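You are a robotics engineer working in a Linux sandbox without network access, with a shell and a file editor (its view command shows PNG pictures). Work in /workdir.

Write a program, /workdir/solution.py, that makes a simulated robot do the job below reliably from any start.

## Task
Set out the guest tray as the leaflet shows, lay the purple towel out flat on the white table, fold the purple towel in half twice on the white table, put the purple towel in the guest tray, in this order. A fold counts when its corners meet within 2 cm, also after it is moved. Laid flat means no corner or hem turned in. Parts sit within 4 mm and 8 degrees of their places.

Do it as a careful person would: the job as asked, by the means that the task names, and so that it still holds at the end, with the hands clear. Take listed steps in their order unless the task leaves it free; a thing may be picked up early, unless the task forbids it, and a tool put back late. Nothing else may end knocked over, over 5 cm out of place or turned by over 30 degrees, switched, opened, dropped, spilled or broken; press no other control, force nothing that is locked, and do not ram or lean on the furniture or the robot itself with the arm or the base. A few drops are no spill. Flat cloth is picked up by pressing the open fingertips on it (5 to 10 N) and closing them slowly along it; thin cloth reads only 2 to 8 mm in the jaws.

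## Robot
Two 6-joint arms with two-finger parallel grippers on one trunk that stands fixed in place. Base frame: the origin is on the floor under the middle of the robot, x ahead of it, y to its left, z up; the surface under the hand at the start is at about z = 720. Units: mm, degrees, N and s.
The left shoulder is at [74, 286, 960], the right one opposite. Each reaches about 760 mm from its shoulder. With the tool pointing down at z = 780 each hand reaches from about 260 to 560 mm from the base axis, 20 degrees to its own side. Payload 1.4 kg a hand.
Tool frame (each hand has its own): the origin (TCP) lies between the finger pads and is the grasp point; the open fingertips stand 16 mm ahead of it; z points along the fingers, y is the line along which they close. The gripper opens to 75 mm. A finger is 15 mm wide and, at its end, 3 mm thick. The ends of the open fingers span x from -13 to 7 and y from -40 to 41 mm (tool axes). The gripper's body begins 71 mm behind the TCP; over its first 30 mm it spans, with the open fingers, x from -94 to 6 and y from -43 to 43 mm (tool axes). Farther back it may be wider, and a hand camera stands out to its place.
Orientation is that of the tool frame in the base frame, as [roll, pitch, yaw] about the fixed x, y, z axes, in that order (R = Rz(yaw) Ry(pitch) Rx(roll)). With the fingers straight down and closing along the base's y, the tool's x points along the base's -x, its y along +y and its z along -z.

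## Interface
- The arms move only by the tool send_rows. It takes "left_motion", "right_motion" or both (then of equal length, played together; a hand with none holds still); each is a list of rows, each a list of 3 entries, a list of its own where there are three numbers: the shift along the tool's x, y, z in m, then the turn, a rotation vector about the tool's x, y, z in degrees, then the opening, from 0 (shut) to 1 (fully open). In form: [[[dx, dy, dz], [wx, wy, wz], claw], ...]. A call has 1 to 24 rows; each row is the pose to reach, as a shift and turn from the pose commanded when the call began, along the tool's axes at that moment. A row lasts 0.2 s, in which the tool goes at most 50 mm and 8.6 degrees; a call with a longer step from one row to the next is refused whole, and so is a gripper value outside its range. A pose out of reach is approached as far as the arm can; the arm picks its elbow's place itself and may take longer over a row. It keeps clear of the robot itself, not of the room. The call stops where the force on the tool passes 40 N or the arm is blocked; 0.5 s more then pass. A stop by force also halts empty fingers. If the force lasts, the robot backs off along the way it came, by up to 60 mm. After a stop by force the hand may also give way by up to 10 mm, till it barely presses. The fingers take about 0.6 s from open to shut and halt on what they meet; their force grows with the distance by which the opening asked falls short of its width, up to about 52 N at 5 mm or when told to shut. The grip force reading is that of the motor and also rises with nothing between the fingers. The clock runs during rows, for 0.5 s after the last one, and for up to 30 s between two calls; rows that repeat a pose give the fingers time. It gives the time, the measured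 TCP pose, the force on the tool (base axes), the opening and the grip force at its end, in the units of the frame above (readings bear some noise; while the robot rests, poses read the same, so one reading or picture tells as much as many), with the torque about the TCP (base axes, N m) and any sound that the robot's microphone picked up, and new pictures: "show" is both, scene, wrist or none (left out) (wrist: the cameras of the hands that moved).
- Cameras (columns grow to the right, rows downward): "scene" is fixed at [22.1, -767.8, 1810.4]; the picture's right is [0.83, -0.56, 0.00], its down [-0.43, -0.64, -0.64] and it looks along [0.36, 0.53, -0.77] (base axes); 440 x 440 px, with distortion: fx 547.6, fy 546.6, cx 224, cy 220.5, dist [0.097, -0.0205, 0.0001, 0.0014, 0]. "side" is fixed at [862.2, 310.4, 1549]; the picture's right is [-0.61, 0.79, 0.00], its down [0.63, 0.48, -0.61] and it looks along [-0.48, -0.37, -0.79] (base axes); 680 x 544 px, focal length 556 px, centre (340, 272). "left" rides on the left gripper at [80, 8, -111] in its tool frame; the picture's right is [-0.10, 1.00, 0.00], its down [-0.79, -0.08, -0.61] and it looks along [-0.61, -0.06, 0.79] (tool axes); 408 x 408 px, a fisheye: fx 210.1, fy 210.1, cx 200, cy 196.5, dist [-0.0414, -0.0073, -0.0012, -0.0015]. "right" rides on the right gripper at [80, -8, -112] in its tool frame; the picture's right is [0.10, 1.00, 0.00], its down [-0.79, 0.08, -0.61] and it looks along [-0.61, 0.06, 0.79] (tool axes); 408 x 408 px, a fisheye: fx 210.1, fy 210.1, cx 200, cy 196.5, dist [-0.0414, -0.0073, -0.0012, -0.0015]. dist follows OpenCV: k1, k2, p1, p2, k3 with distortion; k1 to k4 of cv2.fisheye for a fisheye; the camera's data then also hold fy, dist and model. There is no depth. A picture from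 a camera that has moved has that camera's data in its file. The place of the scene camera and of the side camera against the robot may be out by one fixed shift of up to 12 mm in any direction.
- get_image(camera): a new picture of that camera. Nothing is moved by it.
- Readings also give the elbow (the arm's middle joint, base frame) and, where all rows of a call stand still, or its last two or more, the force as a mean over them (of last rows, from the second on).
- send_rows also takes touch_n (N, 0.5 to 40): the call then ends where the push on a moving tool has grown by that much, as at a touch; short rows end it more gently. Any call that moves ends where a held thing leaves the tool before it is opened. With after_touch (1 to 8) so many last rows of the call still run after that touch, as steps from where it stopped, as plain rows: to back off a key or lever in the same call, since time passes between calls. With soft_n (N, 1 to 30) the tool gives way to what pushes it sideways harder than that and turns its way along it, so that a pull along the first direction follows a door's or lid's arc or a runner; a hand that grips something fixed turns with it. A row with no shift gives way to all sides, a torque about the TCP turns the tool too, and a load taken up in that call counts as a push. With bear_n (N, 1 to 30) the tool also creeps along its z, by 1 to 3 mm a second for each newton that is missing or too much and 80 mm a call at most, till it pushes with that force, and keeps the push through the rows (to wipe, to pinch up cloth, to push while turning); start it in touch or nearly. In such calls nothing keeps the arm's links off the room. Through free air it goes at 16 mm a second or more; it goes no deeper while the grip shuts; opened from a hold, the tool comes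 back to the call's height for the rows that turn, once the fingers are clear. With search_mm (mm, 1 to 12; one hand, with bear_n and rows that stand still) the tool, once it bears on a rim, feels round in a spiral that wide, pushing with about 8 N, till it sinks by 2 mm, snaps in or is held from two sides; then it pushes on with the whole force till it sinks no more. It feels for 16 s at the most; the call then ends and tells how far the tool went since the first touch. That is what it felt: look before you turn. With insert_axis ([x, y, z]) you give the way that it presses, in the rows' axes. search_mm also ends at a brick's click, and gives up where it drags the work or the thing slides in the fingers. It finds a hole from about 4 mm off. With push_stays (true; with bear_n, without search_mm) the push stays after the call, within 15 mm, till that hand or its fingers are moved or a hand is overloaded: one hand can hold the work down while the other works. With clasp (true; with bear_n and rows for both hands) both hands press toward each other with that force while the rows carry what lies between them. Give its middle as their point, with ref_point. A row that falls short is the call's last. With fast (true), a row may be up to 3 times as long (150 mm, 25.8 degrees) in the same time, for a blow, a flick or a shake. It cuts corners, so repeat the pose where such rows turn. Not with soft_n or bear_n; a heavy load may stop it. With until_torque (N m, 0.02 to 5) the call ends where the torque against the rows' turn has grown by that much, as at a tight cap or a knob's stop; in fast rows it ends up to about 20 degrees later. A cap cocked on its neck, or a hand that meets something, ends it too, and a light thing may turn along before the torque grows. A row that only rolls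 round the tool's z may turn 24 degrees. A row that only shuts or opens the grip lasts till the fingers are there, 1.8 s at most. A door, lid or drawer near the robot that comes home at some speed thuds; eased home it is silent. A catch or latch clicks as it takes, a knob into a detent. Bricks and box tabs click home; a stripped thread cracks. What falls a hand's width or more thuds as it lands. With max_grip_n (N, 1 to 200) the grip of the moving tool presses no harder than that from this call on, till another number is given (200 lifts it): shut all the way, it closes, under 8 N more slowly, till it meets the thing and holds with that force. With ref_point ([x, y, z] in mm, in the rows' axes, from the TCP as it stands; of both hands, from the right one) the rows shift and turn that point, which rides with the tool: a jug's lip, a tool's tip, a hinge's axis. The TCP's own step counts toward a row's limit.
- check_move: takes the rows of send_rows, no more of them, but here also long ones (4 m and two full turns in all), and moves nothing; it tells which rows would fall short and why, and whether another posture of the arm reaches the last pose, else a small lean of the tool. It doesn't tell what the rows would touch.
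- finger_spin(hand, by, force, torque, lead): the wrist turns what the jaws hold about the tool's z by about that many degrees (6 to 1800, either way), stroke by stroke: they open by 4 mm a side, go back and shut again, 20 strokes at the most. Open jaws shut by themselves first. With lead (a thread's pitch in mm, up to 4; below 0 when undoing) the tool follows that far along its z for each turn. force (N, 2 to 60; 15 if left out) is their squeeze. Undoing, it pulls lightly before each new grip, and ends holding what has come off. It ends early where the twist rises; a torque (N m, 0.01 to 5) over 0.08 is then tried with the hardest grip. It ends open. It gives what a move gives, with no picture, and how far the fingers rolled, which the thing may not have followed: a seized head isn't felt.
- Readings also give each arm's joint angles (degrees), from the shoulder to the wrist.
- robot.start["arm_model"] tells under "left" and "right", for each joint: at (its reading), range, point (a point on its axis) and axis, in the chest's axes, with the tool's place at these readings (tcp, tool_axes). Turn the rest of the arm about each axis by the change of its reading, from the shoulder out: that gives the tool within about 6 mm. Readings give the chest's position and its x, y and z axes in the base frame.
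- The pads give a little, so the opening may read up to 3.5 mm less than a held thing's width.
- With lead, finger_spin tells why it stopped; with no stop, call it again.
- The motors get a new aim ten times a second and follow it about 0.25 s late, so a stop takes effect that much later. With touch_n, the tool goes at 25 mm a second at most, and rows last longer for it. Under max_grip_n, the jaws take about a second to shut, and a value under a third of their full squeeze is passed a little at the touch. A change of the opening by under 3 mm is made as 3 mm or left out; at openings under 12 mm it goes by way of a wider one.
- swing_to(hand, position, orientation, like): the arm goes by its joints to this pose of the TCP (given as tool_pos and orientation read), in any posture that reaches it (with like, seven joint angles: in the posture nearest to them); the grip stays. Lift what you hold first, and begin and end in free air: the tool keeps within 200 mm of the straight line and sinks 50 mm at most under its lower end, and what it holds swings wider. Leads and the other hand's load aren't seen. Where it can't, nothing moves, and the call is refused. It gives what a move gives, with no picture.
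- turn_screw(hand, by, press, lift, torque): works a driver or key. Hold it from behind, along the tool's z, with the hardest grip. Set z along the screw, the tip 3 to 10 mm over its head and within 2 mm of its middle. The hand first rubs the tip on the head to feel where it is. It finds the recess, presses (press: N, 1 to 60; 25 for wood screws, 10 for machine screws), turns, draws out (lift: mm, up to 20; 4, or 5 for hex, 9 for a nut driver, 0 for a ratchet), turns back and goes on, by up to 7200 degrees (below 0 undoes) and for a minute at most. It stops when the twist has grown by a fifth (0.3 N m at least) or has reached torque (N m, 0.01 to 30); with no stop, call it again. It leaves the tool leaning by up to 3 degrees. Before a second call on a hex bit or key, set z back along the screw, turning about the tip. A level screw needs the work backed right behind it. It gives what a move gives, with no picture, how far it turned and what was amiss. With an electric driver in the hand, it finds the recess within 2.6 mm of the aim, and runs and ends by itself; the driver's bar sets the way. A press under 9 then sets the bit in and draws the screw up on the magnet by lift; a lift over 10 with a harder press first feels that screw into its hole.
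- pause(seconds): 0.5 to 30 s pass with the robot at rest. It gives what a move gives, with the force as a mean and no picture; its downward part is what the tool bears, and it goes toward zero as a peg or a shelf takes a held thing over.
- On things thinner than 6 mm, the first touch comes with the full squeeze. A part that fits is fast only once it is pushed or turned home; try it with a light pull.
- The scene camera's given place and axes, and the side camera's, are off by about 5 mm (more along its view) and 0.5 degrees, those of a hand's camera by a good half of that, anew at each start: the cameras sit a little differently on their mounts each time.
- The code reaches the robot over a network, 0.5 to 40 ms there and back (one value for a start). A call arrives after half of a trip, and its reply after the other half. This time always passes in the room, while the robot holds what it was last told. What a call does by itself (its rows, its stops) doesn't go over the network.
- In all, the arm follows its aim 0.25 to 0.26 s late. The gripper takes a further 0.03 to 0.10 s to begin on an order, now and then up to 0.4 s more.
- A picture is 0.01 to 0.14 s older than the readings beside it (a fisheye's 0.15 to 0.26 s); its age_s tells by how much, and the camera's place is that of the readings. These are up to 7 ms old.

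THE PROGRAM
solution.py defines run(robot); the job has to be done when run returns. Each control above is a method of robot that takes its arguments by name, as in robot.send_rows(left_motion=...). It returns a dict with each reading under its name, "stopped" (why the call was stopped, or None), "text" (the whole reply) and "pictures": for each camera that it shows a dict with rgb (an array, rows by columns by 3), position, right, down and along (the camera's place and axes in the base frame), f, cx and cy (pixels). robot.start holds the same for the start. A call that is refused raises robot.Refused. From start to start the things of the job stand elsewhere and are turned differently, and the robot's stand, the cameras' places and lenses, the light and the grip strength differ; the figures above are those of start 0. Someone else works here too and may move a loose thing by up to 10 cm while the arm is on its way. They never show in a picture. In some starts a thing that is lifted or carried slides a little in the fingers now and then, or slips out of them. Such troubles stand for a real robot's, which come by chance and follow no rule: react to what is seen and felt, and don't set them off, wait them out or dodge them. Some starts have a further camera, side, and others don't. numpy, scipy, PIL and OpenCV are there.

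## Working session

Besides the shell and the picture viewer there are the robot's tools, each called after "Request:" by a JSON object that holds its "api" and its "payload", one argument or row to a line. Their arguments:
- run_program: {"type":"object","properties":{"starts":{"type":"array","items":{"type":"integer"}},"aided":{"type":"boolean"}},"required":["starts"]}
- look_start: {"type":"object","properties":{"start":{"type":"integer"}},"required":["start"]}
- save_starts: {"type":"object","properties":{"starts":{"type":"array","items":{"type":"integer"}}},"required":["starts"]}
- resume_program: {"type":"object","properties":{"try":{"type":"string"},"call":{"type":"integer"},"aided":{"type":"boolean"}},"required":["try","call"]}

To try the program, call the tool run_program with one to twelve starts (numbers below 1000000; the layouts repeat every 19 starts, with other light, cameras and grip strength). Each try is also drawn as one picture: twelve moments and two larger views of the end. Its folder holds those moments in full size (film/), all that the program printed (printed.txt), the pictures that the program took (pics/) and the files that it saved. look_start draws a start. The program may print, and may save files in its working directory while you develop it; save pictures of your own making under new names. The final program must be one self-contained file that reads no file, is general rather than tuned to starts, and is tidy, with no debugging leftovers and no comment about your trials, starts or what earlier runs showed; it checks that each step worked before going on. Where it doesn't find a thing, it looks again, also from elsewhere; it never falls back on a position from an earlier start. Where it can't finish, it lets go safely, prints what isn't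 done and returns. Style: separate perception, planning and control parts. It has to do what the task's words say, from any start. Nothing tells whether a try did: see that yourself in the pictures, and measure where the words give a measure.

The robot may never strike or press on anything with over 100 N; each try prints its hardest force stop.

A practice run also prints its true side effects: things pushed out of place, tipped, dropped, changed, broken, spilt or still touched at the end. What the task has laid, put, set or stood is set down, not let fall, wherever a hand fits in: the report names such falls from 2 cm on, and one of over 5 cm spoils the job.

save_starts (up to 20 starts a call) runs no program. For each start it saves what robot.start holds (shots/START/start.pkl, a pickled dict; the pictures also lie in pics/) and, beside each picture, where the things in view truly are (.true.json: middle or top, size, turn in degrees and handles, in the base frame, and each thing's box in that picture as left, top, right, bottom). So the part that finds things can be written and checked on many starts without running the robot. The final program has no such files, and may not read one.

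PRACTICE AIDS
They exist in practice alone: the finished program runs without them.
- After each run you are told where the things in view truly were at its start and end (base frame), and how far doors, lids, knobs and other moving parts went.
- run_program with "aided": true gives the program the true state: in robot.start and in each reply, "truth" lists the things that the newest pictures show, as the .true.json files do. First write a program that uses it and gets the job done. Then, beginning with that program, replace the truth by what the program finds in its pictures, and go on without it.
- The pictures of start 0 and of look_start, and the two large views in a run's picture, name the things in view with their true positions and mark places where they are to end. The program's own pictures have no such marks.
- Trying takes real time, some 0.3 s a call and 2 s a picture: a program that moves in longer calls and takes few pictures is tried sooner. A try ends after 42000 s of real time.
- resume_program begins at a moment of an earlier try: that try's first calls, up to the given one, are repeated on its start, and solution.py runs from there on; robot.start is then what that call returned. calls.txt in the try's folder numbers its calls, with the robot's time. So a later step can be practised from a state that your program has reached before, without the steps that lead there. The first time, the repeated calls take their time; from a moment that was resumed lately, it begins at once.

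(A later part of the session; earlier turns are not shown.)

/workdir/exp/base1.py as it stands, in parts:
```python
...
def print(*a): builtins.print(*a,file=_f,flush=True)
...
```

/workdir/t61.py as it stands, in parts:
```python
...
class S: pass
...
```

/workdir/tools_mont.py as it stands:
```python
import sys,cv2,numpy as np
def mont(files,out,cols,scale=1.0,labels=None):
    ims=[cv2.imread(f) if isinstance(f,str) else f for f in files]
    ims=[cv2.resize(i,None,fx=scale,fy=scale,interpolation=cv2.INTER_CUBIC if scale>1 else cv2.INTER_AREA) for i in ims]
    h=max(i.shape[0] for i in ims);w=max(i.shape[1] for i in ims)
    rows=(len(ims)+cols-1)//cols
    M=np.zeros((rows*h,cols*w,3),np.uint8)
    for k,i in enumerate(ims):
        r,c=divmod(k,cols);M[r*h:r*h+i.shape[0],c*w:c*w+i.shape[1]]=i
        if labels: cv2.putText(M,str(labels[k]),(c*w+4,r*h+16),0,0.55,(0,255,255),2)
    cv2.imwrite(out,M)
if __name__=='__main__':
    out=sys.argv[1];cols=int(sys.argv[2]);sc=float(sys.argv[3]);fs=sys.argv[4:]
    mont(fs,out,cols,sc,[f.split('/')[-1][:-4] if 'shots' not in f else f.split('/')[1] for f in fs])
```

Request:
{"api": "run_program", "payload": {
  "starts": [2,3,5,6,7,8,10,11,12,13,16,17],
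  "aided": true
}}

```text
start 2: the program ran to its end; ended at 402 s after 261 calls; force stops 0; side effects: none; picture: runs/028_start2/film.png
truly, at the start (base frame, mm): small shampoo bottle middle [415.0, -435.0, 770.0], turned -83.0 degrees; small conditioner bottle middle [488.0, -356.0, 770.0], turned -94.0 degrees; small body wash bottle middle [480.0, -435.0, 770.0], turned -97.0 degrees; small lotion bottle middle [415.0, -365.0, 770.0], turned -97.0 degrees; china soap dish middle [325.0, -373.0, 736.0], turned -88.0 degrees; guest soap middle [240.0, -445.0, 739.0], turned -92.0 degrees; cotton pad jar middle [354.0, -460.0, 756.0], turned -68.0 degrees; wooden jar lid middle [228.0, -370.0, 737.0], turned -88.0 degrees; purple towel middle [569.0, 234.0, 733.0], its own corners [[618.0, 57.0, 727.0], [711.0, 312.0, 723.0], [489.0, 411.0, 725.0], [426.0, 160.0, 723.0]], 54% lying open; white table top [565.0, -310.0, 720.0], turned -90.0 degrees; guest tray top [355.0, -105.0, 734.0], turned -90.0 degrees; bamboo guest tray middle [355.0, -162.0, 741.0], turned -90.0 degrees; green work board middle [345.0, -240.0, 724.0], turned -90.0 degrees
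truly, at the end (base frame, mm): small shampoo bottle middle [451.0, -223.0, 776.0], turned 9.0 degrees; small conditioner bottle middle [387.0, -223.0, 776.0], turned -168.0 degrees; small body wash bottle middle [323.0, -223.0, 776.0], turned 57.0 degrees; small lotion bottle middle [259.0, -223.0, 776.0], turned -1.0 degrees; china soap dish middle [290.0, -275.0, 744.0], turned -90.0 degrees; guest soap middle [290.0, -274.0, 753.0], turned -90.0 degrees; cotton pad jar middle [418.0, -276.0, 762.0], turned -111.0 degrees; wooden jar lid middle [417.0, -276.0, 792.0], turned -73.0 degrees; purple towel middle [569.0, 234.0, 733.0], its own corners [[618.0, 57.0, 727.0], [711.0, 312.0, 723.0], [489.0, 411.0, 725.0], [426.0, 160.0, 723.0]], 54% lying open; white table top [565.0, -310.0, 720.0], turned -90.0 degrees; guest tray top [355.0, -105.0, 734.0], turned -90.0 degrees; green work board middle [345.0, -240.0, 724.0], turned -90.0 degrees; bamboo guest tray middle [355.0, -162.0, 741.0], turned -90.0 degrees; guest tray leaflet middle [666.0, -341.0, 853.0], turned -91.0 degrees
Trying again: the soap dish doesn't sit in its place.

start 3: the program ran to its end; ended at 375 s after 260 calls; force stops 0; side effects: none; picture: runs/028_start3/film.png
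truly, at the start (base frame, mm): small shampoo bottle middle [415.0, -535.0, 770.0], turned -83.0 degrees; small conditioner bottle middle [472.0, -473.0, 770.0], turned -117.0 degrees; small body wash bottle middle [494.0, -548.0, 770.0], turned 58.0 degrees; small lotion bottle middle [415.0, -465.0, 770.0], turned -97.0 degrees; china soap dish middle [325.0, -473.0, 736.0], turned -88.0 degrees; guest soap middle [240.0, -545.0, 739.0], turned -92.0 degrees; cotton pad jar middle [308.0, -548.0, 756.0], turned 90.0 degrees; wooden jar lid middle [228.0, -470.0, 737.0], turned -88.0 degrees; purple towel middle [564.0, 101.0, 733.0], its own corners [[630.0, -70.0, 727.0], [698.0, 193.0, 723.0], [467.0, 269.0, 725.0], [429.0, 14.0, 723.0]], 54% lying open; white table top [565.0, -410.0, 720.0], turned -90.0 degrees; guest tray top [355.0, -205.0, 734.0], turned -90.0 degrees; bamboo guest tray middle [355.0, -262.0, 741.0], turned -90.0 degrees; green work board middle [345.0, -340.0, 724.0], turned -90.0 degrees
truly, at the end (base frame, mm): small shampoo bottle middle [451.0, -322.0, 776.0], turned -82.0 degrees; small conditioner bottle middle [386.0, -323.0, 776.0], turned -70.0 degrees; small body wash bottle middle [322.0, -323.0, 776.0], turned -117.0 degrees; small lotion bottle middle [259.0, -322.0, 776.0], turned -169.0 degrees; china soap dish middle [290.0, -376.0, 742.0], turned -90.0 degrees; guest soap middle [291.0, -374.0, 750.0], turned -90.0 degrees; cotton pad jar middle [418.0, -375.0, 762.0], turned 61.0 degrees; wooden jar lid middle [417.0, -375.0, 792.0], turned -64.0 degrees; purple towel middle [564.0, 101.0, 733.0], its own corners [[630.0, -70.0, 727.0], [698.0, 193.0, 723.0], [467.0, 269.0, 725.0], [429.0, 14.0, 723.0]], 54%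 lying open; white table top [565.0, -410.0, 720.0], turned -90.0 degrees; guest tray top [355.0, -205.0, 734.0], turned -90.0 degrees; green work board middle [345.0, -340.0, 724.0], turned -90.0 degrees; bamboo guest tray middle [355.0, -262.0, 741.0], turned -90.0 degrees; guest tray leaflet middle [680.0, -424.0, 853.0], turned -94.0 degrees

start 5: the program ran to its end; ended at 371 s after 266 calls; force stops 0; side effects: none; picture: runs/028_start5/film.png
truly, at the start (base frame, mm): small shampoo bottle middle [412.0, -472.0, 770.0], turned -106.0 degrees; small conditioner bottle middle [480.0, -415.0, 770.0], turned -84.0 degrees; small body wash bottle middle [480.0, -485.0, 770.0], turned -97.0 degrees; small lotion bottle middle [415.0, -415.0, 770.0], turned -97.0 degrees; china soap dish middle [325.0, -423.0, 736.0], turned -88.0 degrees; guest soap middle [240.0, -495.0, 739.0], turned -92.0 degrees; cotton pad jar middle [337.0, -503.0, 756.0], turned -90.0 degrees; wooden jar lid middle [228.0, -420.0, 737.0], turned -88.0 degrees; purple towel middle [529.0, 171.0, 733.0], its own corners [[549.0, -11.0, 727.0], [681.0, 226.0, 723.0], [477.0, 358.0, 725.0], [376.0, 121.0, 723.0]], 54% lying open; white table top [565.0, -360.0, 720.0], turned -90.0 degrees; guest tray top [355.0, -155.0, 734.0], turned -90.0 degrees; green work board middle [345.0, -290.0, 724.0], turned -90.0 degrees; bamboo guest tray middle [355.0, -212.0, 741.0], turned -90.0 degrees; guest tray leaflet middle [673.0, -268.0, 853.0], turned -99.0 degrees
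truly, at the end (base frame, mm): small shampoo bottle middle [451.0, -273.0, 776.0], turned 29.0 degrees; small conditioner bottle middle [388.0, -273.0, 776.0], turned -52.0 degrees; small body wash bottle middle [322.0, -273.0, 776.0], turned -171.0 degrees; small lotion bottle middle [258.0, -273.0, 776.0], turned 9.0 degrees; china soap dish middle [292.0, -325.0, 742.0], turned -90.0 degrees; guest soap middle [289.0, -324.0, 750.0], turned -90.0 degrees; cotton pad jar middle [419.0, -326.0, 762.0], turned -130.0 degrees; wooden jar lid middle [420.0, -326.0, 792.0], turned -63.0 degrees; purple towel middle [529.0, 171.0, 733.0], its own corners [[549.0, -11.0, 727.0], [681.0, 226.0, 723.0], [477.0, 358.0, 725.0], [376.0, 121.0, 723.0]], 54% lying open; white table top [565.0, -360.0, 720.0], turned -90.0 degrees; guest tray top [355.0, -155.0, 734.0], turned -90.0 degrees; green work board middle [345.0, -290.0, 724.0], turned -90.0 degrees; bamboo guest tray middle [355.0, -212.0, 741.0], turned -90.0 degrees; guest tray leaflet middle [673.0, -268.0, 853.0], turned -99.0 degrees

start 6: the program ran to its end; ended at 422 s after 337 calls; force stops 0; side effects: none; picture: runs/028_start6/film.png
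truly, at the start (base frame, mm): small shampoo bottle middle [419.0, -410.0, 770.0], turned 89.0 degrees; small conditioner bottle middle [480.0, -365.0, 770.0], turned -84.0 degrees; small body wash bottle middle [480.0, -435.0, 770.0], turned -97.0 degrees; small lotion bottle middle [415.0, -365.0, 770.0], turned -97.0 degrees; china soap dish middle [325.0, -373.0, 736.0], turned -88.0 degrees; guest soap middle [240.0, -445.0, 739.0], turned -92.0 degrees; cotton pad jar middle [352.0, -469.0, 756.0], turned -22.0 degrees; wooden jar lid middle [228.0, -370.0, 737.0], turned -88.0 degrees; purple towel middle [524.0, 222.0, 733.0], its own corners [[579.0, 47.0, 727.0], [663.0, 305.0, 723.0], [438.0, 396.0, 725.0], [384.0, 144.0, 723.0]], 54% lying open; white table top [565.0, -310.0, 720.0], turned -90.0 degrees; guest tray top [355.0, -105.0, 734.0], turned -90.0 degrees; green work board middle [345.0, -240.0, 724.0], turned -90.0 degrees; bamboo guest tray middle [355.0, -162.0, 741.0], turned -90.0 degrees; guest tray leaflet middle [678.0, -303.0, 853.0], turned -97.0 degrees
truly, at the end (base frame, mm): small shampoo bottle middle [451.0, -224.0, 776.0], turned -166.0 degrees; small conditioner bottle middle [387.0, -222.0, 776.0], turned -140.0 degrees; small body wash bottle middle [322.0, -223.0, 776.0], turned -34.0 degrees; small lotion bottle middle [259.0, -223.0, 776.0], turned -4.0 degrees; china soap dish middle [290.0, -276.0, 742.0], turned -90.0 degrees; guest soap middle [291.0, -273.0, 750.0], turned -90.0 degrees; cotton pad jar middle [418.0, -276.0, 762.0], turned -57.0 degrees; wooden jar lid middle [418.0, -276.0, 792.0], turned -75.0 degrees; purple towel middle [524.0, 222.0, 733.0], its own corners [[579.0, 47.0, 727.0], [663.0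, 305.0, 723.0], [438.0, 396.0, 725.0], [384.0, 144.0, 723.0]], 54% lying open; white table top [565.0, -310.0, 720.0], turned -90.0 degrees; guest tray top [355.0, -105.0, 734.0], turned -90.0 degrees; green work board middle [345.0, -240.0, 724.0], turned -90.0 degrees; bamboo guest tray middle [355.0, -162.0, 741.0], turned -90.0 degrees; guest tray leaflet middle [678.0, -303.0, 853.0], turned -97.0 degrees
Trying again: the body wash bottle has slipped out of the fingers.
Trying again: a move of the right hand ended early (right hand out of reach, approached as far as the arm can).
Trying again: a move of the right hand ended early (right hand out of reach, approached as far as the arm can).
Trying again: a move of the right hand ended early (right hand out of reach, approached as far as the arm can).
failed, see out.txt

start 7: the program ran to its end; ended at 460 s after 298 calls; force stops 0; side effects: none; picture: runs/028_start7/film.png
truly, at the start (base frame, mm): small shampoo bottle middle [402.0, -365.0, 770.0], turned -173.0 degrees; small conditioner bottle middle [480.0, -265.0, 770.0], turned -84.0 degrees; small body wash bottle middle [480.0, -335.0, 770.0], turned -97.0 degrees; small lotion bottle middle [415.0, -265.0, 770.0], turned -97.0 degrees; china soap dish middle [325.0, -273.0, 736.0], turned -88.0 degrees; guest soap middle [240.0, -345.0, 739.0], turned -92.0 degrees; cotton pad jar middle [337.0, -353.0, 756.0], turned -90.0 degrees; wooden jar lid middle [228.0, -270.0, 737.0], turned -88.0 degrees; purple towel middle [464.0, 329.0, 733.0], its own corners [[498.0, 149.0, 727.0], [612.0, 396.0, 723.0], [398.0, 512.0, 725.0], [316.0, 268.0, 723.0]], 54% lying open; white table top [565.0, -210.0, 720.0], turned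 -90.0 degrees; guest tray top [355.0, -5.0, 734.0], turned -90.0 degrees; bamboo guest tray middle [355.0, -62.0, 741.0], turned -90.0 degrees; green work board middle [345.0, -140.0, 724.0], turned -90.0 degrees
truly, at the end (base frame, mm): small shampoo bottle middle [451.0, -123.0, 776.0], turned -101.0 degrees; small conditioner bottle middle [387.0, -123.0, 776.0], turned -41.0 degrees; small body wash bottle middle [323.0, -123.0, 776.0], turned 64.0 degrees; small lotion bottle middle [259.0, -123.0, 776.0], turned -14.0 degrees; china soap dish middle [290.0, -176.0, 742.0], turned 90.0 degrees; guest soap middle [290.0, -174.0, 750.0], turned -90.0 degrees; cotton pad jar middle [419.0, -175.0, 762.0], turned -150.0 degrees; wooden jar lid middle [419.0, -174.0, 792.0], turned -75.0 degrees; purple towel middle [464.0, 329.0, 733.0], its own corners [[498.0, 149.0, 727.0], [612.0, 396.0, 723.0], [398.0, 512.0, 725.0], [316.0, 268.0, 723.0]], 54% lying open; white table top [565.0, -210.0, 720.0], turned -90.0 degrees; guest tray top [355.0, -5.0, 734.0], turned -90.0 degrees; green work board middle [345.0, -140.0, 724.0], turned -90.0 degrees; bamboo guest tray middle [355.0, -62.0, 741.0], turned -90.0 degrees; guest tray leaflet middle [671.0, -221.0, 853.0], turned -104.0 degrees
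Trying again: the lid has slipped out of the fingers.

start 8: the program ran to its end; ended at 409 s after 290 calls; force stops 0; side effects: none; picture: runs/028_start8/film.png
truly, at the start (base frame, mm): small shampoo bottle middle [415.0, -435.0, 770.0], turned -83.0 degrees; small conditioner bottle middle [480.0, -365.0, 770.0], turned -84.0 degrees; small body wash bottle middle [480.0, -435.0, 770.0], turned -97.0 degrees; small lotion bottle middle [415.0, -365.0, 770.0], turned -97.0 degrees; china soap dish middle [325.0, -373.0, 736.0], turned -88.0 degrees; guest soap middle [266.0, -464.0, 739.0], turned 86.0 degrees; cotton pad jar middle [337.0, -453.0, 756.0], turned -90.0 degrees; wooden jar lid middle [228.0, -370.0, 737.0], turned -88.0 degrees; purple towel middle [510.0, 218.0, 733.0], its own corners [[566.0, 43.0, 727.0], [649.0, 301.0, 723.0], [423.0, 392.0, 725.0], [370.0, 139.0, 723.0]], 54% lying open; white table top [565.0, -310.0, 720.0], turned -90.0 degrees; guest tray top [355.0, -105.0, 734.0], turned -90.0 degrees; green work board middle [345.0, -240.0, 724.0], turned -90.0 degrees; bamboo guest tray middle [355.0, -162.0, 741.0], turned -90.0 degrees; guest tray leaflet middle [675.0, -307.0, 853.0], turned -103.0 degrees
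truly, at the end (base frame, mm): small shampoo bottle middle [450.0, -223.0, 776.0], turned 63.0 degrees; small conditioner bottle middle [387.0, -223.0, 776.0], turned -54.0 degrees; small body wash bottle middle [323.0, -224.0, 776.0], turned -34.0 degrees; small lotion bottle middle [259.0, -224.0, 776.0], turned -4.0 degrees; china soap dish middle [291.0, -275.0, 742.0], turned -90.0 degrees; guest soap middle [289.0, -275.0, 750.0], turned 90.0 degrees; cotton pad jar middle [419.0, -275.0, 762.0], turned -127.0 degrees; wooden jar lid middle [228.0, -370.0, 737.0], turned -88.0 degrees; purple towel middle [510.0, 218.0, 733.0], its own corners [[566.0, 43.0, 727.0], [649.0, 301.0, 723.0], [423.0, 392.0, 725.0], [370.0, 139.0, 723.0]], 54% lying open; white table top [565.0, -310.0, 720.0], turned -90.0 degrees; guest tray top [355.0, -105.0, 734.0], turned -90.0 degrees; green work board middle [345.0, -240.0, 724.0], turned -90.0 degrees; bamboo guest tray middle [355.0, -162.0, 741.0], turned -90.0 degrees
Trying again: a move of the right hand ended early (right hand out of reach, approached as far as the arm can).
Trying again: the fingers met something at the lid.
Trying again: a move of the right hand ended early (right hand out of reach, approached as far as the arm can).
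Trying again: a move of the right hand ended early (right hand out of reach, approached as far as the arm can).
Trying again: a move of the right hand ended early (right hand out of reach, approached as far as the arm can).
failed, see out.txt

start 10: the program ran to its end; ended at 314 s after 225 calls; force stops 0; side effects: none; picture: runs/028_start10/film.png
truly, at the start (base frame, mm): small shampoo bottle middle [421.0, -505.0, 770.0], turned -33.0 degrees; small conditioner bottle middle [480.0, -415.0, 770.0], turned -84.0 degrees; small body wash bottle middle [480.0, -485.0, 770.0], turned -97.0 degrees; small lotion bottle middle [415.0, -415.0, 770.0], turned -97.0 degrees; china soap dish middle [325.0, -423.0, 736.0], turned -88.0 degrees; guest soap middle [240.0, -495.0, 739.0], turned -92.0 degrees; cotton pad jar middle [337.0, -503.0, 756.0], turned -90.0 degrees; wooden jar lid middle [228.0, -420.0, 737.0], turned -88.0 degrees; purple towel middle [490.0, 188.0, 733.0], its own corners [[517.0, 7.0, 727.0], [640.0, 249.0, 723.0], [431.0, 374.0, 725.0], [340.0, 132.0, 723.0]], 54% lying open; white table top [565.0, -360.0, 720.0], turned -90.0 degrees; guest tray top [355.0, -155.0, 734.0], turned -90.0 degrees; green work board middle [345.0, -290.0, 724.0], turned -90.0 degrees; bamboo guest tray middle [355.0, -212.0, 741.0], turned -90.0 degrees; guest tray leaflet middle [639.0, -300.0, 853.0], turned -88.0 degrees
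truly, at the end (base frame, mm): small shampoo bottle middle [451.0, -274.0, 776.0], turned 51.0 degrees; small conditioner bottle middle [386.0, -273.0, 776.0], turned -145.0 degrees; small body wash bottle middle [322.0, -273.0, 776.0], turned -77.0 degrees; small lotion bottle middle [259.0, -274.0, 776.0], turned 9.0 degrees; china soap dish middle [291.0, -325.0, 742.0], turned -90.0 degrees; guest soap middle [240.0, -495.0, 739.0], turned -92.0 degrees; cotton pad jar middle [337.0, -503.0, 756.0], turned -90.0 degrees; wooden jar lid middle [228.0, -420.0, 737.0], turned -88.0 degrees; purple towel middle [490.0, 188.0, 733.0], its own corners [[517.0, 7.0, 727.0], [640.0, 249.0, 723.0], [431.0, 374.0, 725.0], [340.0, 132.0, 723.0]], 54% lying open; white table top [565.0, -360.0, 720.0], turned -90.0 degrees; guest tray top [355.0, -155.0, 734.0], turned -90.0 degrees; green work board middle [345.0, -290.0, 724.0], turned -90.0 degrees; bamboo guest tray middle [355.0, -212.0, 741.0], turned -90.0 degrees; guest tray leaflet middle [639.0, -300.0, 853.0], turned -88.0 degrees
Trying again: the soap dish doesn't sit in its place.
Trying again: the soap dish doesn't sit in its place.
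Trying again: the fingers met something at the soap dish.
Trying again: the fingers have no room at the soap dish.
Trying again: the fingers met something at the soap dish.
failed, see out.txt

start 11: the program ran to its end; ended at 215 s after 137 calls; force stops 0; side effects: none; picture: runs/028_start11/film.png
truly, at the start (base frame, mm): small shampoo bottle middle [427.0, -461.0, 770.0], turned 150.0 degrees; small conditioner bottle middle [480.0, -365.0, 770.0], turned -84.0 degrees; small body wash bottle middle [403.0, -410.0, 770.0], turned -3.0 degrees; small lotion bottle middle [415.0, -365.0, 770.0], turned -97.0 degrees; china soap dish middle [325.0, -373.0, 736.0], turned -88.0 degrees; guest soap middle [240.0, -445.0, 739.0], turned -92.0 degrees; cotton pad jar middle [337.0, -453.0, 756.0], turned -90.0 degrees; wooden jar lid middle [228.0, -370.0, 737.0], turned -88.0 degrees; purple towel middle [565.0, 237.0, 733.0], its own corners [[585.0, 55.0, 727.0], [717.0, 292.0, 723.0], [513.0, 424.0, 725.0], [412.0, 187.0, 723.0]], 54% lying open; white table top [565.0, -310.0, 720.0], turned -90.0 degrees; guest tray top [355.0, -105.0, 734.0], turned -90.0 degrees; bamboo guest tray middle [355.0, -162.0, 741.0], turned -90.0 degrees; green work board middle [345.0, -240.0, 724.0], turned -90.0 degrees; guest tray leaflet middle [652.0, -405.0, 853.0], turned -95.0 degrees
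truly, at the end (base frame, mm): small shampoo bottle middle [451.0, -224.0, 776.0], turned -94.0 degrees; small conditioner bottle middle [387.0, -224.0, 776.0], turned -144.0 degrees; small body wash bottle middle [322.0, -223.0, 776.0], turned 62.0 degrees; small lotion bottle middle [233.0, -228.0, 768.0], turned -57.0 degrees; china soap dish middle [325.0, -373.0, 736.0], turned -88.0 degrees; guest soap middle [240.0, -445.0, 739.0], turned -92.0 degrees; cotton pad jar middle [337.0, -453.0, 756.0], turned -90.0 degrees; wooden jar lid middle [228.0, -370.0, 737.0], turned -88.0 degrees; purple towel middle [565.0, 237.0, 733.0], its own corners [[585.0, 55.0, 727.0], [717.0, 292.0, 723.0], [513.0, 424.0, 725.0], [412.0, 187.0, 723.0]], 54% lying open; white table top [565.0, -310.0, 720.0], turned -90.0 degrees; guest tray top [355.0, -105.0, 734.0], turned -90.0 degrees; green work board middle [345.0, -240.0, 724.0], turned -90.0 degrees; bamboo guest tray middle [355.0, -162.0, 741.0], turned -90.0 degrees; guest tray leaflet middle [652.0, -405.0, 853.0], turned -95.0 degrees
Trying again: the lotion bottle has slipped out of the fingers.
Trying again: the fingers have no room at the lotion bottle.
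Trying again: the fingers have no room at the lotion bottle.
Trying again: the fingers have no room at the lotion bottle.
Trying again: the fingers have no room at the lotion bottle.
failed, see out.txt

start 12: the program ran to its end; ended at 454 s after 336 calls; force stops 3, the hardest at 43 N; side effects: none; picture: runs/028_start12/film.png
truly, at the start (base frame, mm): small shampoo bottle middle [407.0, -429.0, 770.0], turned -24.0 degrees; small conditioner bottle middle [475.0, -351.0, 770.0], turned 54.0 degrees; small body wash bottle middle [480.0, -435.0, 770.0], turned -97.0 degrees; small lotion bottle middle [415.0, -365.0, 770.0], turned -97.0 degrees; china soap dish middle [325.0, -373.0, 736.0], turned -88.0 degrees; guest soap middle [240.0, -445.0, 739.0], turned -92.0 degrees; cotton pad jar middle [337.0, -453.0, 756.0], turned -90.0 degrees; wooden jar lid middle [228.0, -370.0, 737.0], turned -88.0 degrees; purple towel middle [529.0, 217.0, 733.0], its own corners [[585.0, 42.0, 727.0], [668.0, 300.0, 723.0], [442.0, 391.0, 725.0], [389.0, 138.0, 723.0]], 54% lying open; white table top [565.0, -310.0, 720.0], turned -90.0 degrees; guest tray top [355.0, -105.0, 734.0], turned -90.0 degrees; bamboo guest tray middle [355.0, -162.0, 741.0], turned -90.0 degrees; green work board middle [345.0, -240.0, 724.0], turned -90.0 degrees
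truly, at the end (base frame, mm): small shampoo bottle middle [451.0, -212.0, 776.0], turned 81.0 degrees; small conditioner bottle middle [387.0, -211.0, 776.0], turned -18.0 degrees; small body wash bottle middle [323.0, -210.0, 776.0], turned -31.0 degrees; small lotion bottle middle [260.0, -209.0, 776.0], turned 3.0 degrees; china soap dish middle [374.0, -377.0, 736.0], turned 87.0 degrees; guest soap middle [240.0, -445.0, 739.0], turned -92.0 degrees; cotton pad jar middle [335.0, -455.0, 756.0], turned -90.0 degrees; wooden jar lid middle [228.0, -370.0, 737.0], turned -88.0 degrees; purple towel middle [529.0, 217.0, 733.0], its own corners [[585.0, 42.0, 727.0], [668.0, 300.0, 723.0], [442.0, 391.0, 725.0], [389.0, 138.0, 723.0]], 54% lying open; white table top [565.0, -310.0, 720.0], turned -90.0 degrees; guest tray top [358.0, -93.0, 734.0], turned -91.0 degrees; green work board middle [345.0, -240.0, 724.0], turned -90.0 degrees; bamboo guest tray middle [357.0, -150.0, 741.0], turned -91.0 degrees; guest tray leaflet middle [651.0, -344.0, 853.0], turned -91.0 degrees
Trying again: a move of the right hand ended early (right hand out of reach, approached as far as the arm can).
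Trying again: a move of the right hand ended early (stopped in row 5 (right hand): the force on the tool passed its limit at 40 N (the readings are from after the stop); the commanded pose is now the measured one).
Trying again: a move of the right hand ended early (stopped in row 5 (right hand): the force on the tool passed its limit at 42 N (the readings are from after the stop); the commanded pose is now the measured one).
Trying again: a move of the right hand ended early (stopped in row 3 (right hand): the force on the tool passed its limit at 43 N (the readings are from after the stop); the commanded pose is now the measured one).
Trying again: the soap dish doesn't stay in one place.
failed, see out.txt

start 13: the program ran to its end; ended at 333 s after 229 calls; force stops 0; side effects: none; picture: runs/028_start13/film.png
truly, at the start (base frame, mm): small shampoo bottle middle [415.0, -435.0, 770.0], turned -83.0 degrees; small conditioner bottle middle [480.0, -365.0, 770.0], turned -84.0 degrees; small body wash bottle middle [486.0, -448.0, 770.0], turned 113.0 degrees; small lotion bottle middle [415.0, -365.0, 770.0], turned -97.0 degrees; china soap dish middle [325.0, -373.0, 736.0], turned -88.0 degrees; guest soap middle [240.0, -445.0, 739.0], turned -92.0 degrees; cotton pad jar middle [337.0, -453.0, 756.0], turned -90.0 degrees; wooden jar lid middle [228.0, -370.0, 737.0], turned -88.0 degrees; purple towel middle [470.0, 229.0, 733.0], its own corners [[501.0, 48.0, 727.0], [619.0, 293.0, 723.0], [407.0, 413.0, 725.0], [321.0, 170.0, 723.0]], 54% lying open; white table top [565.0, -310.0, 720.0], turned -90.0 degrees; guest tray top [355.0, -105.0, 734.0], turned -90.0 degrees; bamboo guest tray middle [355.0, -162.0,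 741.0], turned -90.0 degrees; green work board middle [345.0, -240.0, 724.0], turned -90.0 degrees
truly, at the end (base frame, mm): small shampoo bottle middle [450.0, -223.0, 776.0], turned -57.0 degrees; small conditioner bottle middle [387.0, -223.0, 776.0], turned -2.0 degrees; small body wash bottle middle [323.0, -224.0, 776.0], turned 40.0 degrees; small lotion bottle middle [258.0, -223.0, 776.0], turned -7.0 degrees; china soap dish middle [291.0, -276.0, 742.0], turned -90.0 degrees; guest soap middle [291.0, -275.0, 750.0], turned -90.0 degrees; cotton pad jar middle [418.0, -276.0, 762.0], turned -136.0 degrees; wooden jar lid middle [419.0, -276.0, 792.0], turned 111.0 degrees; purple towel middle [470.0, 229.0, 733.0], its own corners [[501.0, 48.0, 727.0], [619.0, 293.0, 723.0], [407.0, 413.0, 725.0], [321.0, 170.0, 723.0]], 54% lying open; white table top [565.0, -310.0, 720.0], turned -90.0 degrees; guest tray top [355.0, -105.0, 734.0], turned -90.0 degrees; green work board middle [345.0, -240.0, 724.0], turned -90.0 degrees; bamboo guest tray middle [355.0, -162.0, 741.0], turned -90.0 degrees; guest tray leaflet middle [685.0, -329.0, 853.0], turned -79.0 degrees

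start 16: the program ran to its end; ended at 344 s after 242 calls; force stops 0; side effects: none; picture: runs/028_start16/film.png
truly, at the start (base frame, mm): small shampoo bottle middle [415.0, -335.0, 770.0], turned -83.0 degrees; small conditioner bottle middle [494.0, -282.0, 770.0], turned -4.0 degrees; small body wash bottle middle [480.0, -335.0, 770.0], turned -97.0 degrees; small lotion bottle middle [415.0, -265.0, 770.0], turned -97.0 degrees; china soap dish middle [325.0, -273.0, 736.0], turned -88.0 degrees; guest soap middle [240.0, -345.0, 739.0], turned -92.0 degrees; cotton pad jar middle [337.0, -353.0, 756.0], turned -90.0 degrees; wooden jar lid middle [228.0, -270.0, 737.0], turned -88.0 degrees; purple towel middle [537.0, 313.0, 733.0], its own corners [[638.0, 160.0, 727.0], [647.0, 431.0, 723.0], [405.0, 456.0, 725.0], [424.0, 199.0, 723.0]], 55% lying open; white table top [565.0, -210.0, 720.0], turned -90.0 degrees; guest tray top [355.0, -5.0, 734.0], turned -90.0 degrees; bamboo guest tray middle [355.0, -62.0, 741.0], turned -90.0 degrees; green work board middle [345.0, -140.0, 724.0], turned -90.0 degrees
truly, at the end (base frame, mm): small shampoo bottle middle [451.0, -124.0, 776.0], turned 10.0 degrees; small conditioner bottle middle [388.0, -123.0, 776.0], turned 12.0 degrees; small body wash bottle middle [323.0, -124.0, 776.0], turned -5.0 degrees; small lotion bottle middle [259.0, -124.0, 776.0], turned -16.0 degrees; china soap dish middle [290.0, -176.0, 742.0], turned 90.0 degrees; guest soap middle [290.0, -174.0, 750.0], turned -90.0 degrees; cotton pad jar middle [419.0, -175.0, 762.0], turned -170.0 degrees; wooden jar lid middle [419.0, -175.0, 792.0], turned -78.0 degrees; purple towel middle [537.0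, 313.0, 733.0], its own corners [[638.0, 160.0, 727.0], [647.0, 431.0, 723.0], [405.0, 456.0, 725.0], [424.0, 199.0, 723.0]], 55% lying open; white table top [565.0, -210.0, 720.0], turned -90.0 degrees; guest tray top [355.0, -5.0, 734.0], turned -90.0 degrees; green work board middle [345.0, -140.0, 724.0], turned -90.0 degrees; bamboo guest tray middle [355.0, -62.0, 741.0], turned -90.0 degrees; guest tray leaflet middle [700.0, -156.0, 853.0], turned -93.0 degrees

start 17: the program ran to its end; ended at 549 s after 327 calls; force stops 0; side effects: none; picture: runs/028_start17/film.png
truly, at the start (base frame, mm): small shampoo bottle middle [415.0, -485.0, 770.0], turned -83.0 degrees; small conditioner bottle middle [480.0, -415.0, 770.0], turned -84.0 degrees; small body wash bottle middle [461.0, -468.0, 770.0], turned 93.0 degrees; small lotion bottle middle [415.0, -415.0, 770.0], turned -97.0 degrees; china soap dish middle [325.0, -423.0, 736.0], turned -88.0 degrees; guest soap middle [262.0, -506.0, 739.0], turned 169.0 degrees; cotton pad jar middle [337.0, -503.0, 756.0], turned -90.0 degrees; wooden jar lid middle [228.0, -420.0, 737.0], turned -88.0 degrees; purple towel middle [559.0, 180.0, 733.0], its own corners [[576.0, -3.0, 727.0], [712.0, 232.0, 723.0], [511.0, 368.0, 725.0], [406.0, 132.0, 723.0]], 54% lying open; white table top [565.0, -360.0, 720.0], turned -90.0 degrees; guest tray top [355.0, -155.0, 734.0], turned -90.0 degrees; green work board middle [345.0, -290.0, 724.0], turned -90.0 degrees; bamboo guest tray middle [355.0, -212.0, 741.0], turned -90.0 degrees; guest tray leaflet middle [698.0, -356.0, 853.0], turned -74.0 degrees
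truly, at the end (base frame, mm): small shampoo bottle middle [451.0, -272.0, 776.0], turned -40.0 degrees; small conditioner bottle middle [387.0, -274.0, 776.0], turned -30.0 degrees; small body wash bottle middle [323.0, -274.0, 776.0], turned -152.0 degrees; small lotion bottle middle [258.0, -273.0, 776.0], turned 11.0 degrees; china soap dish middle [291.0, -326.0, 742.0], turned -90.0 degrees; guest soap middle [291.0, -324.0, 750.0], turned 90.0 degrees; cotton pad jar middle [418.0, -326.0, 762.0], turned -124.0 degrees; wooden jar lid middle [418.0, -326.0, 792.0], turned -49.0 degrees; purple towel middle [559.0, 180.0, 733.0], its own corners [[576.0, -3.0, 727.0], [712.0, 232.0, 723.0], [511.0, 368.0, 725.0], [406.0, 132.0, 723.0]], 54% lying open; white table top [565.0, -360.0, 720.0], turned -90.0 degrees; guest tray top [355.0, -155.0, 734.0], turned -90.0 degrees; green work board middle [345.0, -290.0, 724.0], turned -90.0 degrees; bamboo guest tray middle [355.0, -212.0, 741.0], turned -90.0 degrees; guest tray leaflet middle [698.0, -356.0, 853.0], turned -74.0 degrees
Trying again: the conditioner bottle has slipped out of the fingers.
Trying again: the jar isn't where it was.
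Trying again: the jar isn't where it was.
failed, see out.txt
```

```bash
cd /workdir; cat > t80.py <<'EOF'
import re,sys,glob,collections,numpy as np
run=sys.argv[1];S=collections.defaultdict(list);E=collections.defaultdict(list);H=collections.defaultdict(list)
for d in sorted(glob.glob(f'runs/{run}_start*'),key=lambda d:int(d.split('start')[1])):
    name=None;n=0;k=d.split('start')[1];hov=None
    for l in open(d+'/out.txt'):
        m=re.search(r' plan (.*) hand',l)
        if m: name=m[1].split()[-1];n=0
        m=re.search(r'hover \| err \S+ seat (\S+)',l)
        if m: hov=eval(m[1])
        m=re.search(r' down (\S+)',l)
        if m: n+=1;H[name].append((hov[:2],float(m[1])))
        if ' open ' in l and n: S[name].append(n);n=0
for k in S: print(k,collections.Counter(S[k]))
for k in ('dish','jar','lid'): print(k,' '.join(f'{h[0]},{h[1]}:{z:.0f}' for h,z in H[k]))
EOF
python t80.py 028; grep -h "TROUBLE\|reach\|#[0-9]* t=[0-9.]* stopped" runs/028_start{6,8}/out.txt | grep -v "force on the tool changed" | cut -c1-170 | head -40
```

```text
bottle Counter({1: 40, 2: 6, 3: 1})
dish Counter({1: 12, 3: 1, 2: 1, 4: 1})
soap Counter({1: 9})
jar Counter({1: 7, 3: 1, 4: 1, 2: 1})
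lid Counter({1: 6, 2: 1, 3: 1})
dish -1,0:0 0,2:0 2,-2:-2 -1,1:3 -3,0:4 2,-1:-1 0,0:-1 0,-1:4 2,0:-0 1,0:-2 1,-1:1 -1,-1:-0 2,6:6 1,6:4 1,6:4 -2,6:4 2,-7:8 0,-7:10 0,0:-1 1,1:-1 0,0:-1
jar -2,1:4 1,2:5 -1,-1:11 -1,2:11 1,2:3 -1,0:5 0,2:6 -1,2:10 -2,2:10 -1,2:10 0,2:7 -1,0:4 -1,-1:6 -1,1:11 -2,1:5 0,-2:3
lid -1,1:2 -1,1:6 -1,1:1 -1,0:2 -1,0:1 0,1:5 1,2:5 1,2:-1 -1,1:0 -2,0:2 -1,0:0
   #90 t=127.7 stopped in row 5 (right hand): the held thing left the tool; the commanded pose is now the 
#90 t=128 w=409 TROUBLE the body wash bottle has slipped out of the fingers
#231 t=314 w=984   reach t: row 7 (row 7: the arm would meet the robot's body; short by 66.0 mm and 0.0 degrees; no clear posture reaches the last po
#232 t=314 w=985   reach t: row 12 (row 12: the arm would meet the robot's body; short by 59.0 mm and 0.0 degrees; no clear posture reaches the last 
#233 t=314 w=986   reach t: row 7 (row 7: the arm would meet the robot's body; short by 57.0 mm and 0.0 degrees; no clear posture reaches the last po
#234 t=314 w=988   reach t: row 12 (row 12: the arm would meet the robot's body; short by 60.0 mm and 0.0 degrees; no clear posture reaches the last 
#235 t=314 w=989   reach t: row 6,7 (row 6: the arm would meet the robot's body; short by 9.0 mm and 0.0 degrees; no clear posture reaches the last 
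#236 t=314 w=990   reach t: row 12 (row 12: the arm would meet the robot's body; short by 58.0 mm and 0.0 degrees; no clear posture reaches the last 
#237 t=314 w=991   reach t: row 7 (row 7: the arm would meet the robot's body; short by 48.0 mm and 0.0 degrees; no clear posture reaches the last po
#238 t=314 w=992   reach t: row 11 (row 11: the arm would meet the robot's body; short by 64.0 mm and 0.0 degrees; no clear posture reaches the last 
#239 t=314 w=994   reach t: row 12 (row 12: the arm would meet the robot's body; short by 65.0 mm and 0.0 degrees; no clear posture reaches the last 
#240 t=314 w=995   reach t: row 10,11 (row 10: the arm would meet the robot's body; short by 9.0 mm and 0.0 degrees; no clear posture reaches the la
#241 t=314 w=997   reach t: row 6,7 (row 6: the arm would meet the robot's body; short by 16.0 mm and 0.0 degrees; no clear posture reaches the last
#242 t=314 w=998   reach t: row 12 (row 12: the arm would meet the robot's body; short by 58.0 mm and 0.0 degrees; no clear posture reaches the last 
#243 t=314 w=1000   reach t: row 10,11 (row 10: the arm would meet the robot's body; short by 15.0 mm and 0.0 degrees; no clear posture reaches the l
#244 t=314 w=1004   reach t: row 7 (row 7: the arm would meet the robot's body; short by 66.0 mm and 0.0 degrees; no clear posture reaches the last po
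#245 t=314 w=1006   reach t: row 12 (row 12: the arm would meet the robot's body; short by 59.0 mm and 0.0 degrees; no clear posture reaches the last 
#246 t=314 w=1007   reach t: row 7 (row 7: the arm would meet the robot's body; short by 57.0 mm and 0.0 degrees; no clear posture reaches the last po
#247 t=314 w=1008   reach t: row 12 (row 12: the arm would meet the robot's body; short by 60.0 mm and 0.0 degrees; no clear posture reaches the last 
#248 t=314 w=1009   reach t: row 6,7 (row 6: the arm would meet the robot's body; short by 9.0 mm and 0.0 degrees; no clear posture reaches the last 
#249 t=314 w=1010   reach t: row 12 (row 12: the arm would meet the robot's body; short by 58.0 mm and 0.0 degrees; no clear posture reaches the last 
#250 t=314 w=1011   reach t: row 7 (row 7: the arm would meet the robot's body; short by 48.0 mm and 0.0 degrees; no clear posture reaches the last po
#251 t=314 w=1012   reach t: row 11 (row 11: the arm would meet the robot's body; short by 64.0 mm and 0.0 degrees; no clear posture reaches the last 
#252 t=314 w=1013   reach t: row 12 (row 12: the arm would meet the robot's body; short by 65.0 mm and 0.0 degrees; no clear posture reaches the last 
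#253 t=314 w=1014   reach t: row 10,11 (row 10: the arm would meet the robot's body; short by 9.0 mm and 0.0 degrees; no clear posture reaches the la
#254 t=314 w=1016   reach t: row 10,11 (row 10: the arm would meet the robot's body; short by 15.0 mm and 0.0 degrees; no clear posture reaches the l
#255 t=314 w=1016   reach t: row 6,7 (row 6: the arm would meet the robot's body; short by 16.0 mm and 0.0 degrees; no clear posture reaches the last
#256 t=314 w=1017   reach t: row 12 (row 12: the arm would meet the robot's body; short by 58.0 mm and 0.0 degrees; no clear posture reaches the last 
#257 t=314 w=1022   reach t: row 7 (row 7: the arm would meet the robot's body; short by 66.0 mm and 0.0 degrees; no clear posture reaches the last po
#258 t=314 w=1023   reach t: row 12 (row 12: the arm would meet the robot's body; short by 59.0 mm and 0.0 degrees; no clear posture reaches the last 
#259 t=314 w=1024   reach t: row 7 (row 7: the arm would meet the robot's body; short by 57.0 mm and 0.0 degrees; no clear posture reaches the last po
#260 t=314 w=1025   reach t: row 12 (row 12: the arm would meet the robot's body; short by 60.0 mm and 0.0 degrees; no clear posture reaches the last 
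#261 t=314 w=1026   reach t: row 6,7 (row 6: the arm would meet the robot's body; short by 9.0 mm and 0.0 degrees; no clear posture reaches the last 
#262 t=314 w=1027   reach t: row 12 (row 12: the arm would meet the robot's body; short by 58.0 mm and 0.0 degrees; no clear posture reaches the last 
#263 t=314 w=1027   reach t: row 7 (row 7: the arm would meet the robot's body; short by 48.0 mm and 0.0 degrees; no clear posture reaches the last po
#264 t=314 w=1029   reach t: row 11 (row 11: the arm would meet the robot's body; short by 64.0 mm and 0.0 degrees; no clear posture reaches the last 
#265 t=314 w=1030   reach t: row 12 (row 12: the arm would meet the robot's body; short by 65.0 mm and 0.0 degrees; no clear posture reaches the last 
#266 t=314 w=1031   reach t: row 10,11 (row 10: the arm would meet the robot's body; short by 9.0 mm and 0.0 degrees; no clear posture reaches the la
#267 t=314 w=1033   reach t: row 10,11 (row 10: the arm would meet the robot's body; short by 15.0 mm and 0.0 degrees; no clear posture reaches the l
#268 t=314 w=1034   reach t: row 6,7 (row 6: the arm would meet the robot's body; short by 16.0 mm and 0.0 degrees; no clear posture reaches the last
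```

```bash
cd /workdir && awk '/plan jar/{f=1} f{print}' runs/028_start6/out.txt | grep -v "  reach\|locate\|ease\|  seat" | cut -c1-190 | tail -32; echo; awk '/plan jar/{f=1} f{print}' runs/028_start8/out.txt | grep -v "  reach\|locate\|ease\|  seat" | cut -c1-190 | tail -18; cat dbg.py | head -70 | cut -c1-200
```

```text
   #275 t=314.5  ["right hand would fall short:row 7 (row 7: the arm would meet the robot's body; short by 48.0 mm an"]
   #276 t=314.5  ["right hand would fall short:row 12 (row 12: the arm would meet the robot's body; short by 58.0 mm "]
   #277 t=314.5  ["right hand would fall short:row 11 (row 11: the arm would meet the robot's body; short by 64.0 mm "]
   #278 t=314.5  ["right hand would fall short:row 12 (row 12: the arm would meet the robot's body; short by 65.0 mm "]
   #279 t=314.5  ["right hand would fall short:row 10, 11 (row 10: the arm would meet the robot's body; short by 9.0 "]
   #280 t=314.5  ["right hand would fall short:row 10, 11 (row 10: the arm would meet the robot's body; short by 15.0"]
   #281 t=314.5  ["right hand would fall short:row 6, 7 (row 6: the arm would meet the robot's body; short by 16.0 mm"]
   #282 t=314.5  ["right hand would fall short:row 12 (row 12: the arm would meet the robot's body; short by 58.0 mm "]
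#282 t=314 w=1053 plan doubtful lid
#284 t=339 w=1061   watch lid [21,-29,0] | err [1,-3,0] seat [-191,-94,-56] tilt 0
   #285 t=340.1  ["right hand out of reach, approached as far as the arm can:row 2 (row 2: the arm would meet the robot's body; short by 15.0 mm an"]
#285 t=340 w=1063 TROUBLE a move of the right hand ended early (right hand out of reach,approached as far as the arm can)
#292 t=352 w=1093 plan lid hand -94 0 62.0 to [419,-276,784] 0
#294 t=357 w=1101   watch lid [6,-25,0] | err [0,-3,0] seat [-191,-94,-56] tilt 0
   #295 t=357.9  ["right hand out of reach, approached as far as the arm can:row 2 (row 2: the arm would meet the robot's body; short by 15.0 mm an"]
#295 t=358 w=1103 TROUBLE a move of the right hand ended early (right hand out of reach,approached as far as the arm can)
#302 t=369 w=1134 plan lid hand -94 0 62.0 to [419,-276,784] 0
#304 t=375 w=1143   watch lid [-2,-15,0] | err [0,-3,0] seat [-191,-94,-56] tilt 0
   #305 t=375.8  ["right hand out of reach, approached as far as the arm can:row 2 (row 2: the arm would meet the robot's body; short by 15.0 mm an"]
#305 t=376 w=1145 TROUBLE a move of the right hand ended early (right hand out of reach,approached as far as the arm can)
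#312 t=387 w=1179 plan lid hand -87 0 62.0 to [419,-276,784] 0
#314 t=393 w=1187   watch lid [11,-23,0] | err [1,-3,0] seat [-191,-94,-56] tilt 0
#316 t=394 w=1192   watch lid [-12,17,0] | err [0,-1,0] seat [-191,-94,-56] tilt 0
#319 t=399 w=1203 shut 48.0 [8,-2,2] | err [1,-1,0] seat [-192,-94,-56] tilt 0
#323 t=405 w=1225   load 64 72 [-7,0,205] bias [0,0,0] | err [2,1,0] seat [-1,-2,38] tilt 1
#325 t=406 w=1231   load 66 71 [-8,0,205] bias [0,0,0] | err [1,0,0] seat [0,1,12] tilt 0
#330 t=413 w=1248 hover | err [2,1,3] seat [-1,0,8] tilt 0
#331 t=414 w=1253 down 0.9 [0,0] [1,-1,0]
#333 t=416 w=1259 open 62.0 | err [1,0,-1] seat [-1,0,0] tilt 0
#335 t=418 w=1264 check 1 70 92 | err [1,0,-1] seat [-1,0,0] tilt 0
#337 t=422 w=1274 check 2 134 169 | err [1,0,-1] seat [-1,0,0] tilt 0
CRASH line 2272, in run line 2294, in experiment line 1752, in set_out conditioner bottle, body wash bottle, lotion bottle, soap dish, soap, jar, lid 

#251 t=333 w=1108   watch lid [7,-10,0] | err [0,-2,0] seat [-191,-94,-56] tilt 0
#253 t=334 w=1113   watch lid [0,7,0] | err [0,-1,0] seat [-191,-94,-56] tilt 0
   #255 t=337.0  ["right hand out of reach, approached as far as the arm can:row 1 (row 1: the arm would meet the robot's body; short by 11.0 mm an"]
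#255 t=337 w=1119 TROUBLE the fingers met something at the lid
   #257 t=339.0 stopped in row 3 (right hand): the arm was blocked (arm near the robot's body); the comman 
#262 t=348 w=1153 plan lid hand 90 0 62.0 to [419,-276,784] 1
#265 t=359 w=1173   watch lid [6,6,0] | err [0,0,0] seat [-191,-94,-56] tilt 0
   #266 t=360.5  ["right hand out of reach, approached as far as the arm can:row 3 (row 3: the arm would meet the robot's body; short by 19.0 mm an"]
#266 t=360 w=1176 TROUBLE a move of the right hand ended early (right hand out of reach,approached as far as the arm can)
#273 t=372 w=1215 plan lid hand 94 0 62.0 to [419,-276,784] 1
#276 t=383 w=1233   watch lid [9,9,0] | err [0,0,0] seat [-191,-94,-56] tilt 0
   #277 t=384.2  ["right hand out of reach, approached as far as the arm can:row 2 (row 2: the arm would meet the robot's body; short by 11.0 mm an"]
#277 t=384 w=1237 TROUBLE a move of the right hand ended early (right hand out of reach,approached as far as the arm can)
#284 t=396 w=1279 plan lid hand 82 8 62.0 to [419,-276,784] 0
#287 t=406 w=1296   watch lid [-8,6,0] | err [-2,0,0] seat [-191,-94,-56] tilt 0
   #288 t=407.1  ["right hand out of reach, approached as far as the arm can:row 2 (row 2: the arm would meet the robot's body; short by 7.0 mm and"]
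#288 t=407 w=1298 TROUBLE a move of the right hand ended early (right hand out of reach,approached as far as the arm can)
CRASH line 2272, in run line 2294, in experiment line 1752, in set_out <run_path>.Trouble: these aren't seen in their places: lid 
from lib import *
import pickle,glob
from tools_mont import mont
np.set_printoptions(precision=1,suppress=True,linewidth=220)
def logs(run):
    f=open(glob.glob(f'/workdir/runs/{run}/log.pkl')[0],'rb');out=[]
    while True:
        try: out.append(pickle.load(f))
        except Exception: return out
class Done(Exception): pass
class Replay:
    Refused=Done
    def __init__(s,run): s.log=logs(run);s.start=s.log[0][2];s.n=0
    def __getattr__(s,name):
        def call(**kw):
            s.n+=1
            if s.n>=len(s.log) or s.log[s.n][0]!=name: raise Done(f'{s.n} {name}')
            return s.log[s.n][2]
        return call
def draw(view,points=None,sc=2,col=(0,255,255),im=None,px=None):
    if im is None: im=cv2.resize(np.clip(view.rgb[...,::-1],0,255).astype(np.uint8),None,fx=sc,fy=sc,interpolation=cv2.INTER_CUBIC)
    if points is not None: px=view.project(np.array(points))
    if px is not None:
        for u in px.reshape(-1,2): cv2.circle(im,(int((u[0]+.5)*sc),int((u[1]+.5)*sc)),1,col,-1)
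    return im
def views(run):
    """[(n, side, View, true corners, hand pose)] of a run that began with begin()"""
    import os
    fn=f'/workdir/tmp/v_{run}.pkl';log=logs(run)
    rp=Replay(run);body=Body(rp);scene=Scene(body);truth={}
    def tr(res):
        for t in res.get('truth',[]): truth[t['name']]=t
    tr(log[0][2])
    if os.path.exists(fn): saved=pickle.load(open(fn,'rb'))
    else:
        if truth: scene.tray=on_floor(truth['bamboo guest tray']['centre']);scene.board=scene.tray@on_floor(BOARD_MIDDLE)
        for n,(name,kw,res) in enumerate(log[:17]):
            if name=='get_image' and kw['camera'] in('left','right'):
                rp.n=n-1;scene.sight_tray(getattr(body,kw['camera']))
            elif n and 'clock' in res and 'left_tool_pos' in res: body.take(res)
        saved={a.side:(a.model.errors,a.mount.p,a.mount.R) for a in(body.left,body.right)};pickle.dump(saved,open(fn,'wb'))
    for a in(body.left,body.right): a.model.errors=saved[a.side][0];a.mount=Pose(*saved[a.side][1:])
    out=[]
    for n,(name,kw,res) in enumerate(log):
        tr(res)
        if 'left_joint angles' in res and name!='get_image': body.take(res)
        if n>8 and name=='get_image' and kw['camera'] in('left','right'):
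            a=getattr(body,kw['camera']);rp.n=n-1
            out.append((n,a.side,a.picture(),np.array(truth['purple towel']['own_corners']) if truth else None,a.pose))
    return out
def topdown(v,x0,x1,y0,y1,z=724,res=1.0):
    X,Y=np.meshgrid(np.arange(x1,x0,-res),np.arange(y1,y0,-res),indexing='ij');px=v.project(np.stack([X,Y,X*0+z],-1))
    im=np.clip(sample(v.rgb,px),0,255)*(0.3+0.7*v.shows(px))[...,None]
    return np.ascontiguousarray(im[...,::-1].astype(np.uint8)),(lambda p:(int((y1-p[1])/res),int((x1-p[0])/res)))
NAMES={'shampoo bottle':'small shampoo bottle','conditioner bottle':'small conditioner bottle','body wash bottle':'small body wash bottle','lotion bottle':'small lotion bottle','soap dish':'china soap
def shots(run,tags=None,names=None):
    """views of a parts run with .tag .name .truth .n .tray"""
    log=logs(run);T=pickle.load(open(f'/workdir/runs/{run}/tags.pkl','rb'));out=[];W=[]
    for n,(tag,name,cp,cR,mp,mR,op,hp,hR,tray,truth) in T.items():
        if (tags and tag not in tags) or (names and name not in names): continue
        v=View(log[n][2]['pictures']['right'],Pose(cp,cR),Pose(mp,mR),op,W);v.tag,v.name,v.truth,v.n,v.tray,v.run=tag,name,truth,n,on_floor(tray),run;out.append(v)
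    return out
def true_pose(v,name):
    t=v.truth[NAMES[name]];return on_floor(t['centre'],t['yaw']+90,t['foot_top_z'][0])
def grid(ims,cols):
    ims=ims+[ims[0]*0]*(-len(ims)%cols);return np.vstack([np.hstack(ims[i:i+cols]) for i in range(0,len(ims),cols)])
class Sc:
    def __init__(s,v): s.tray=v.tray;s.board=v.tray@on_floor(BOARD_MIDDLE)
def true_parts(v):
    parts=leaflet_parts()
```

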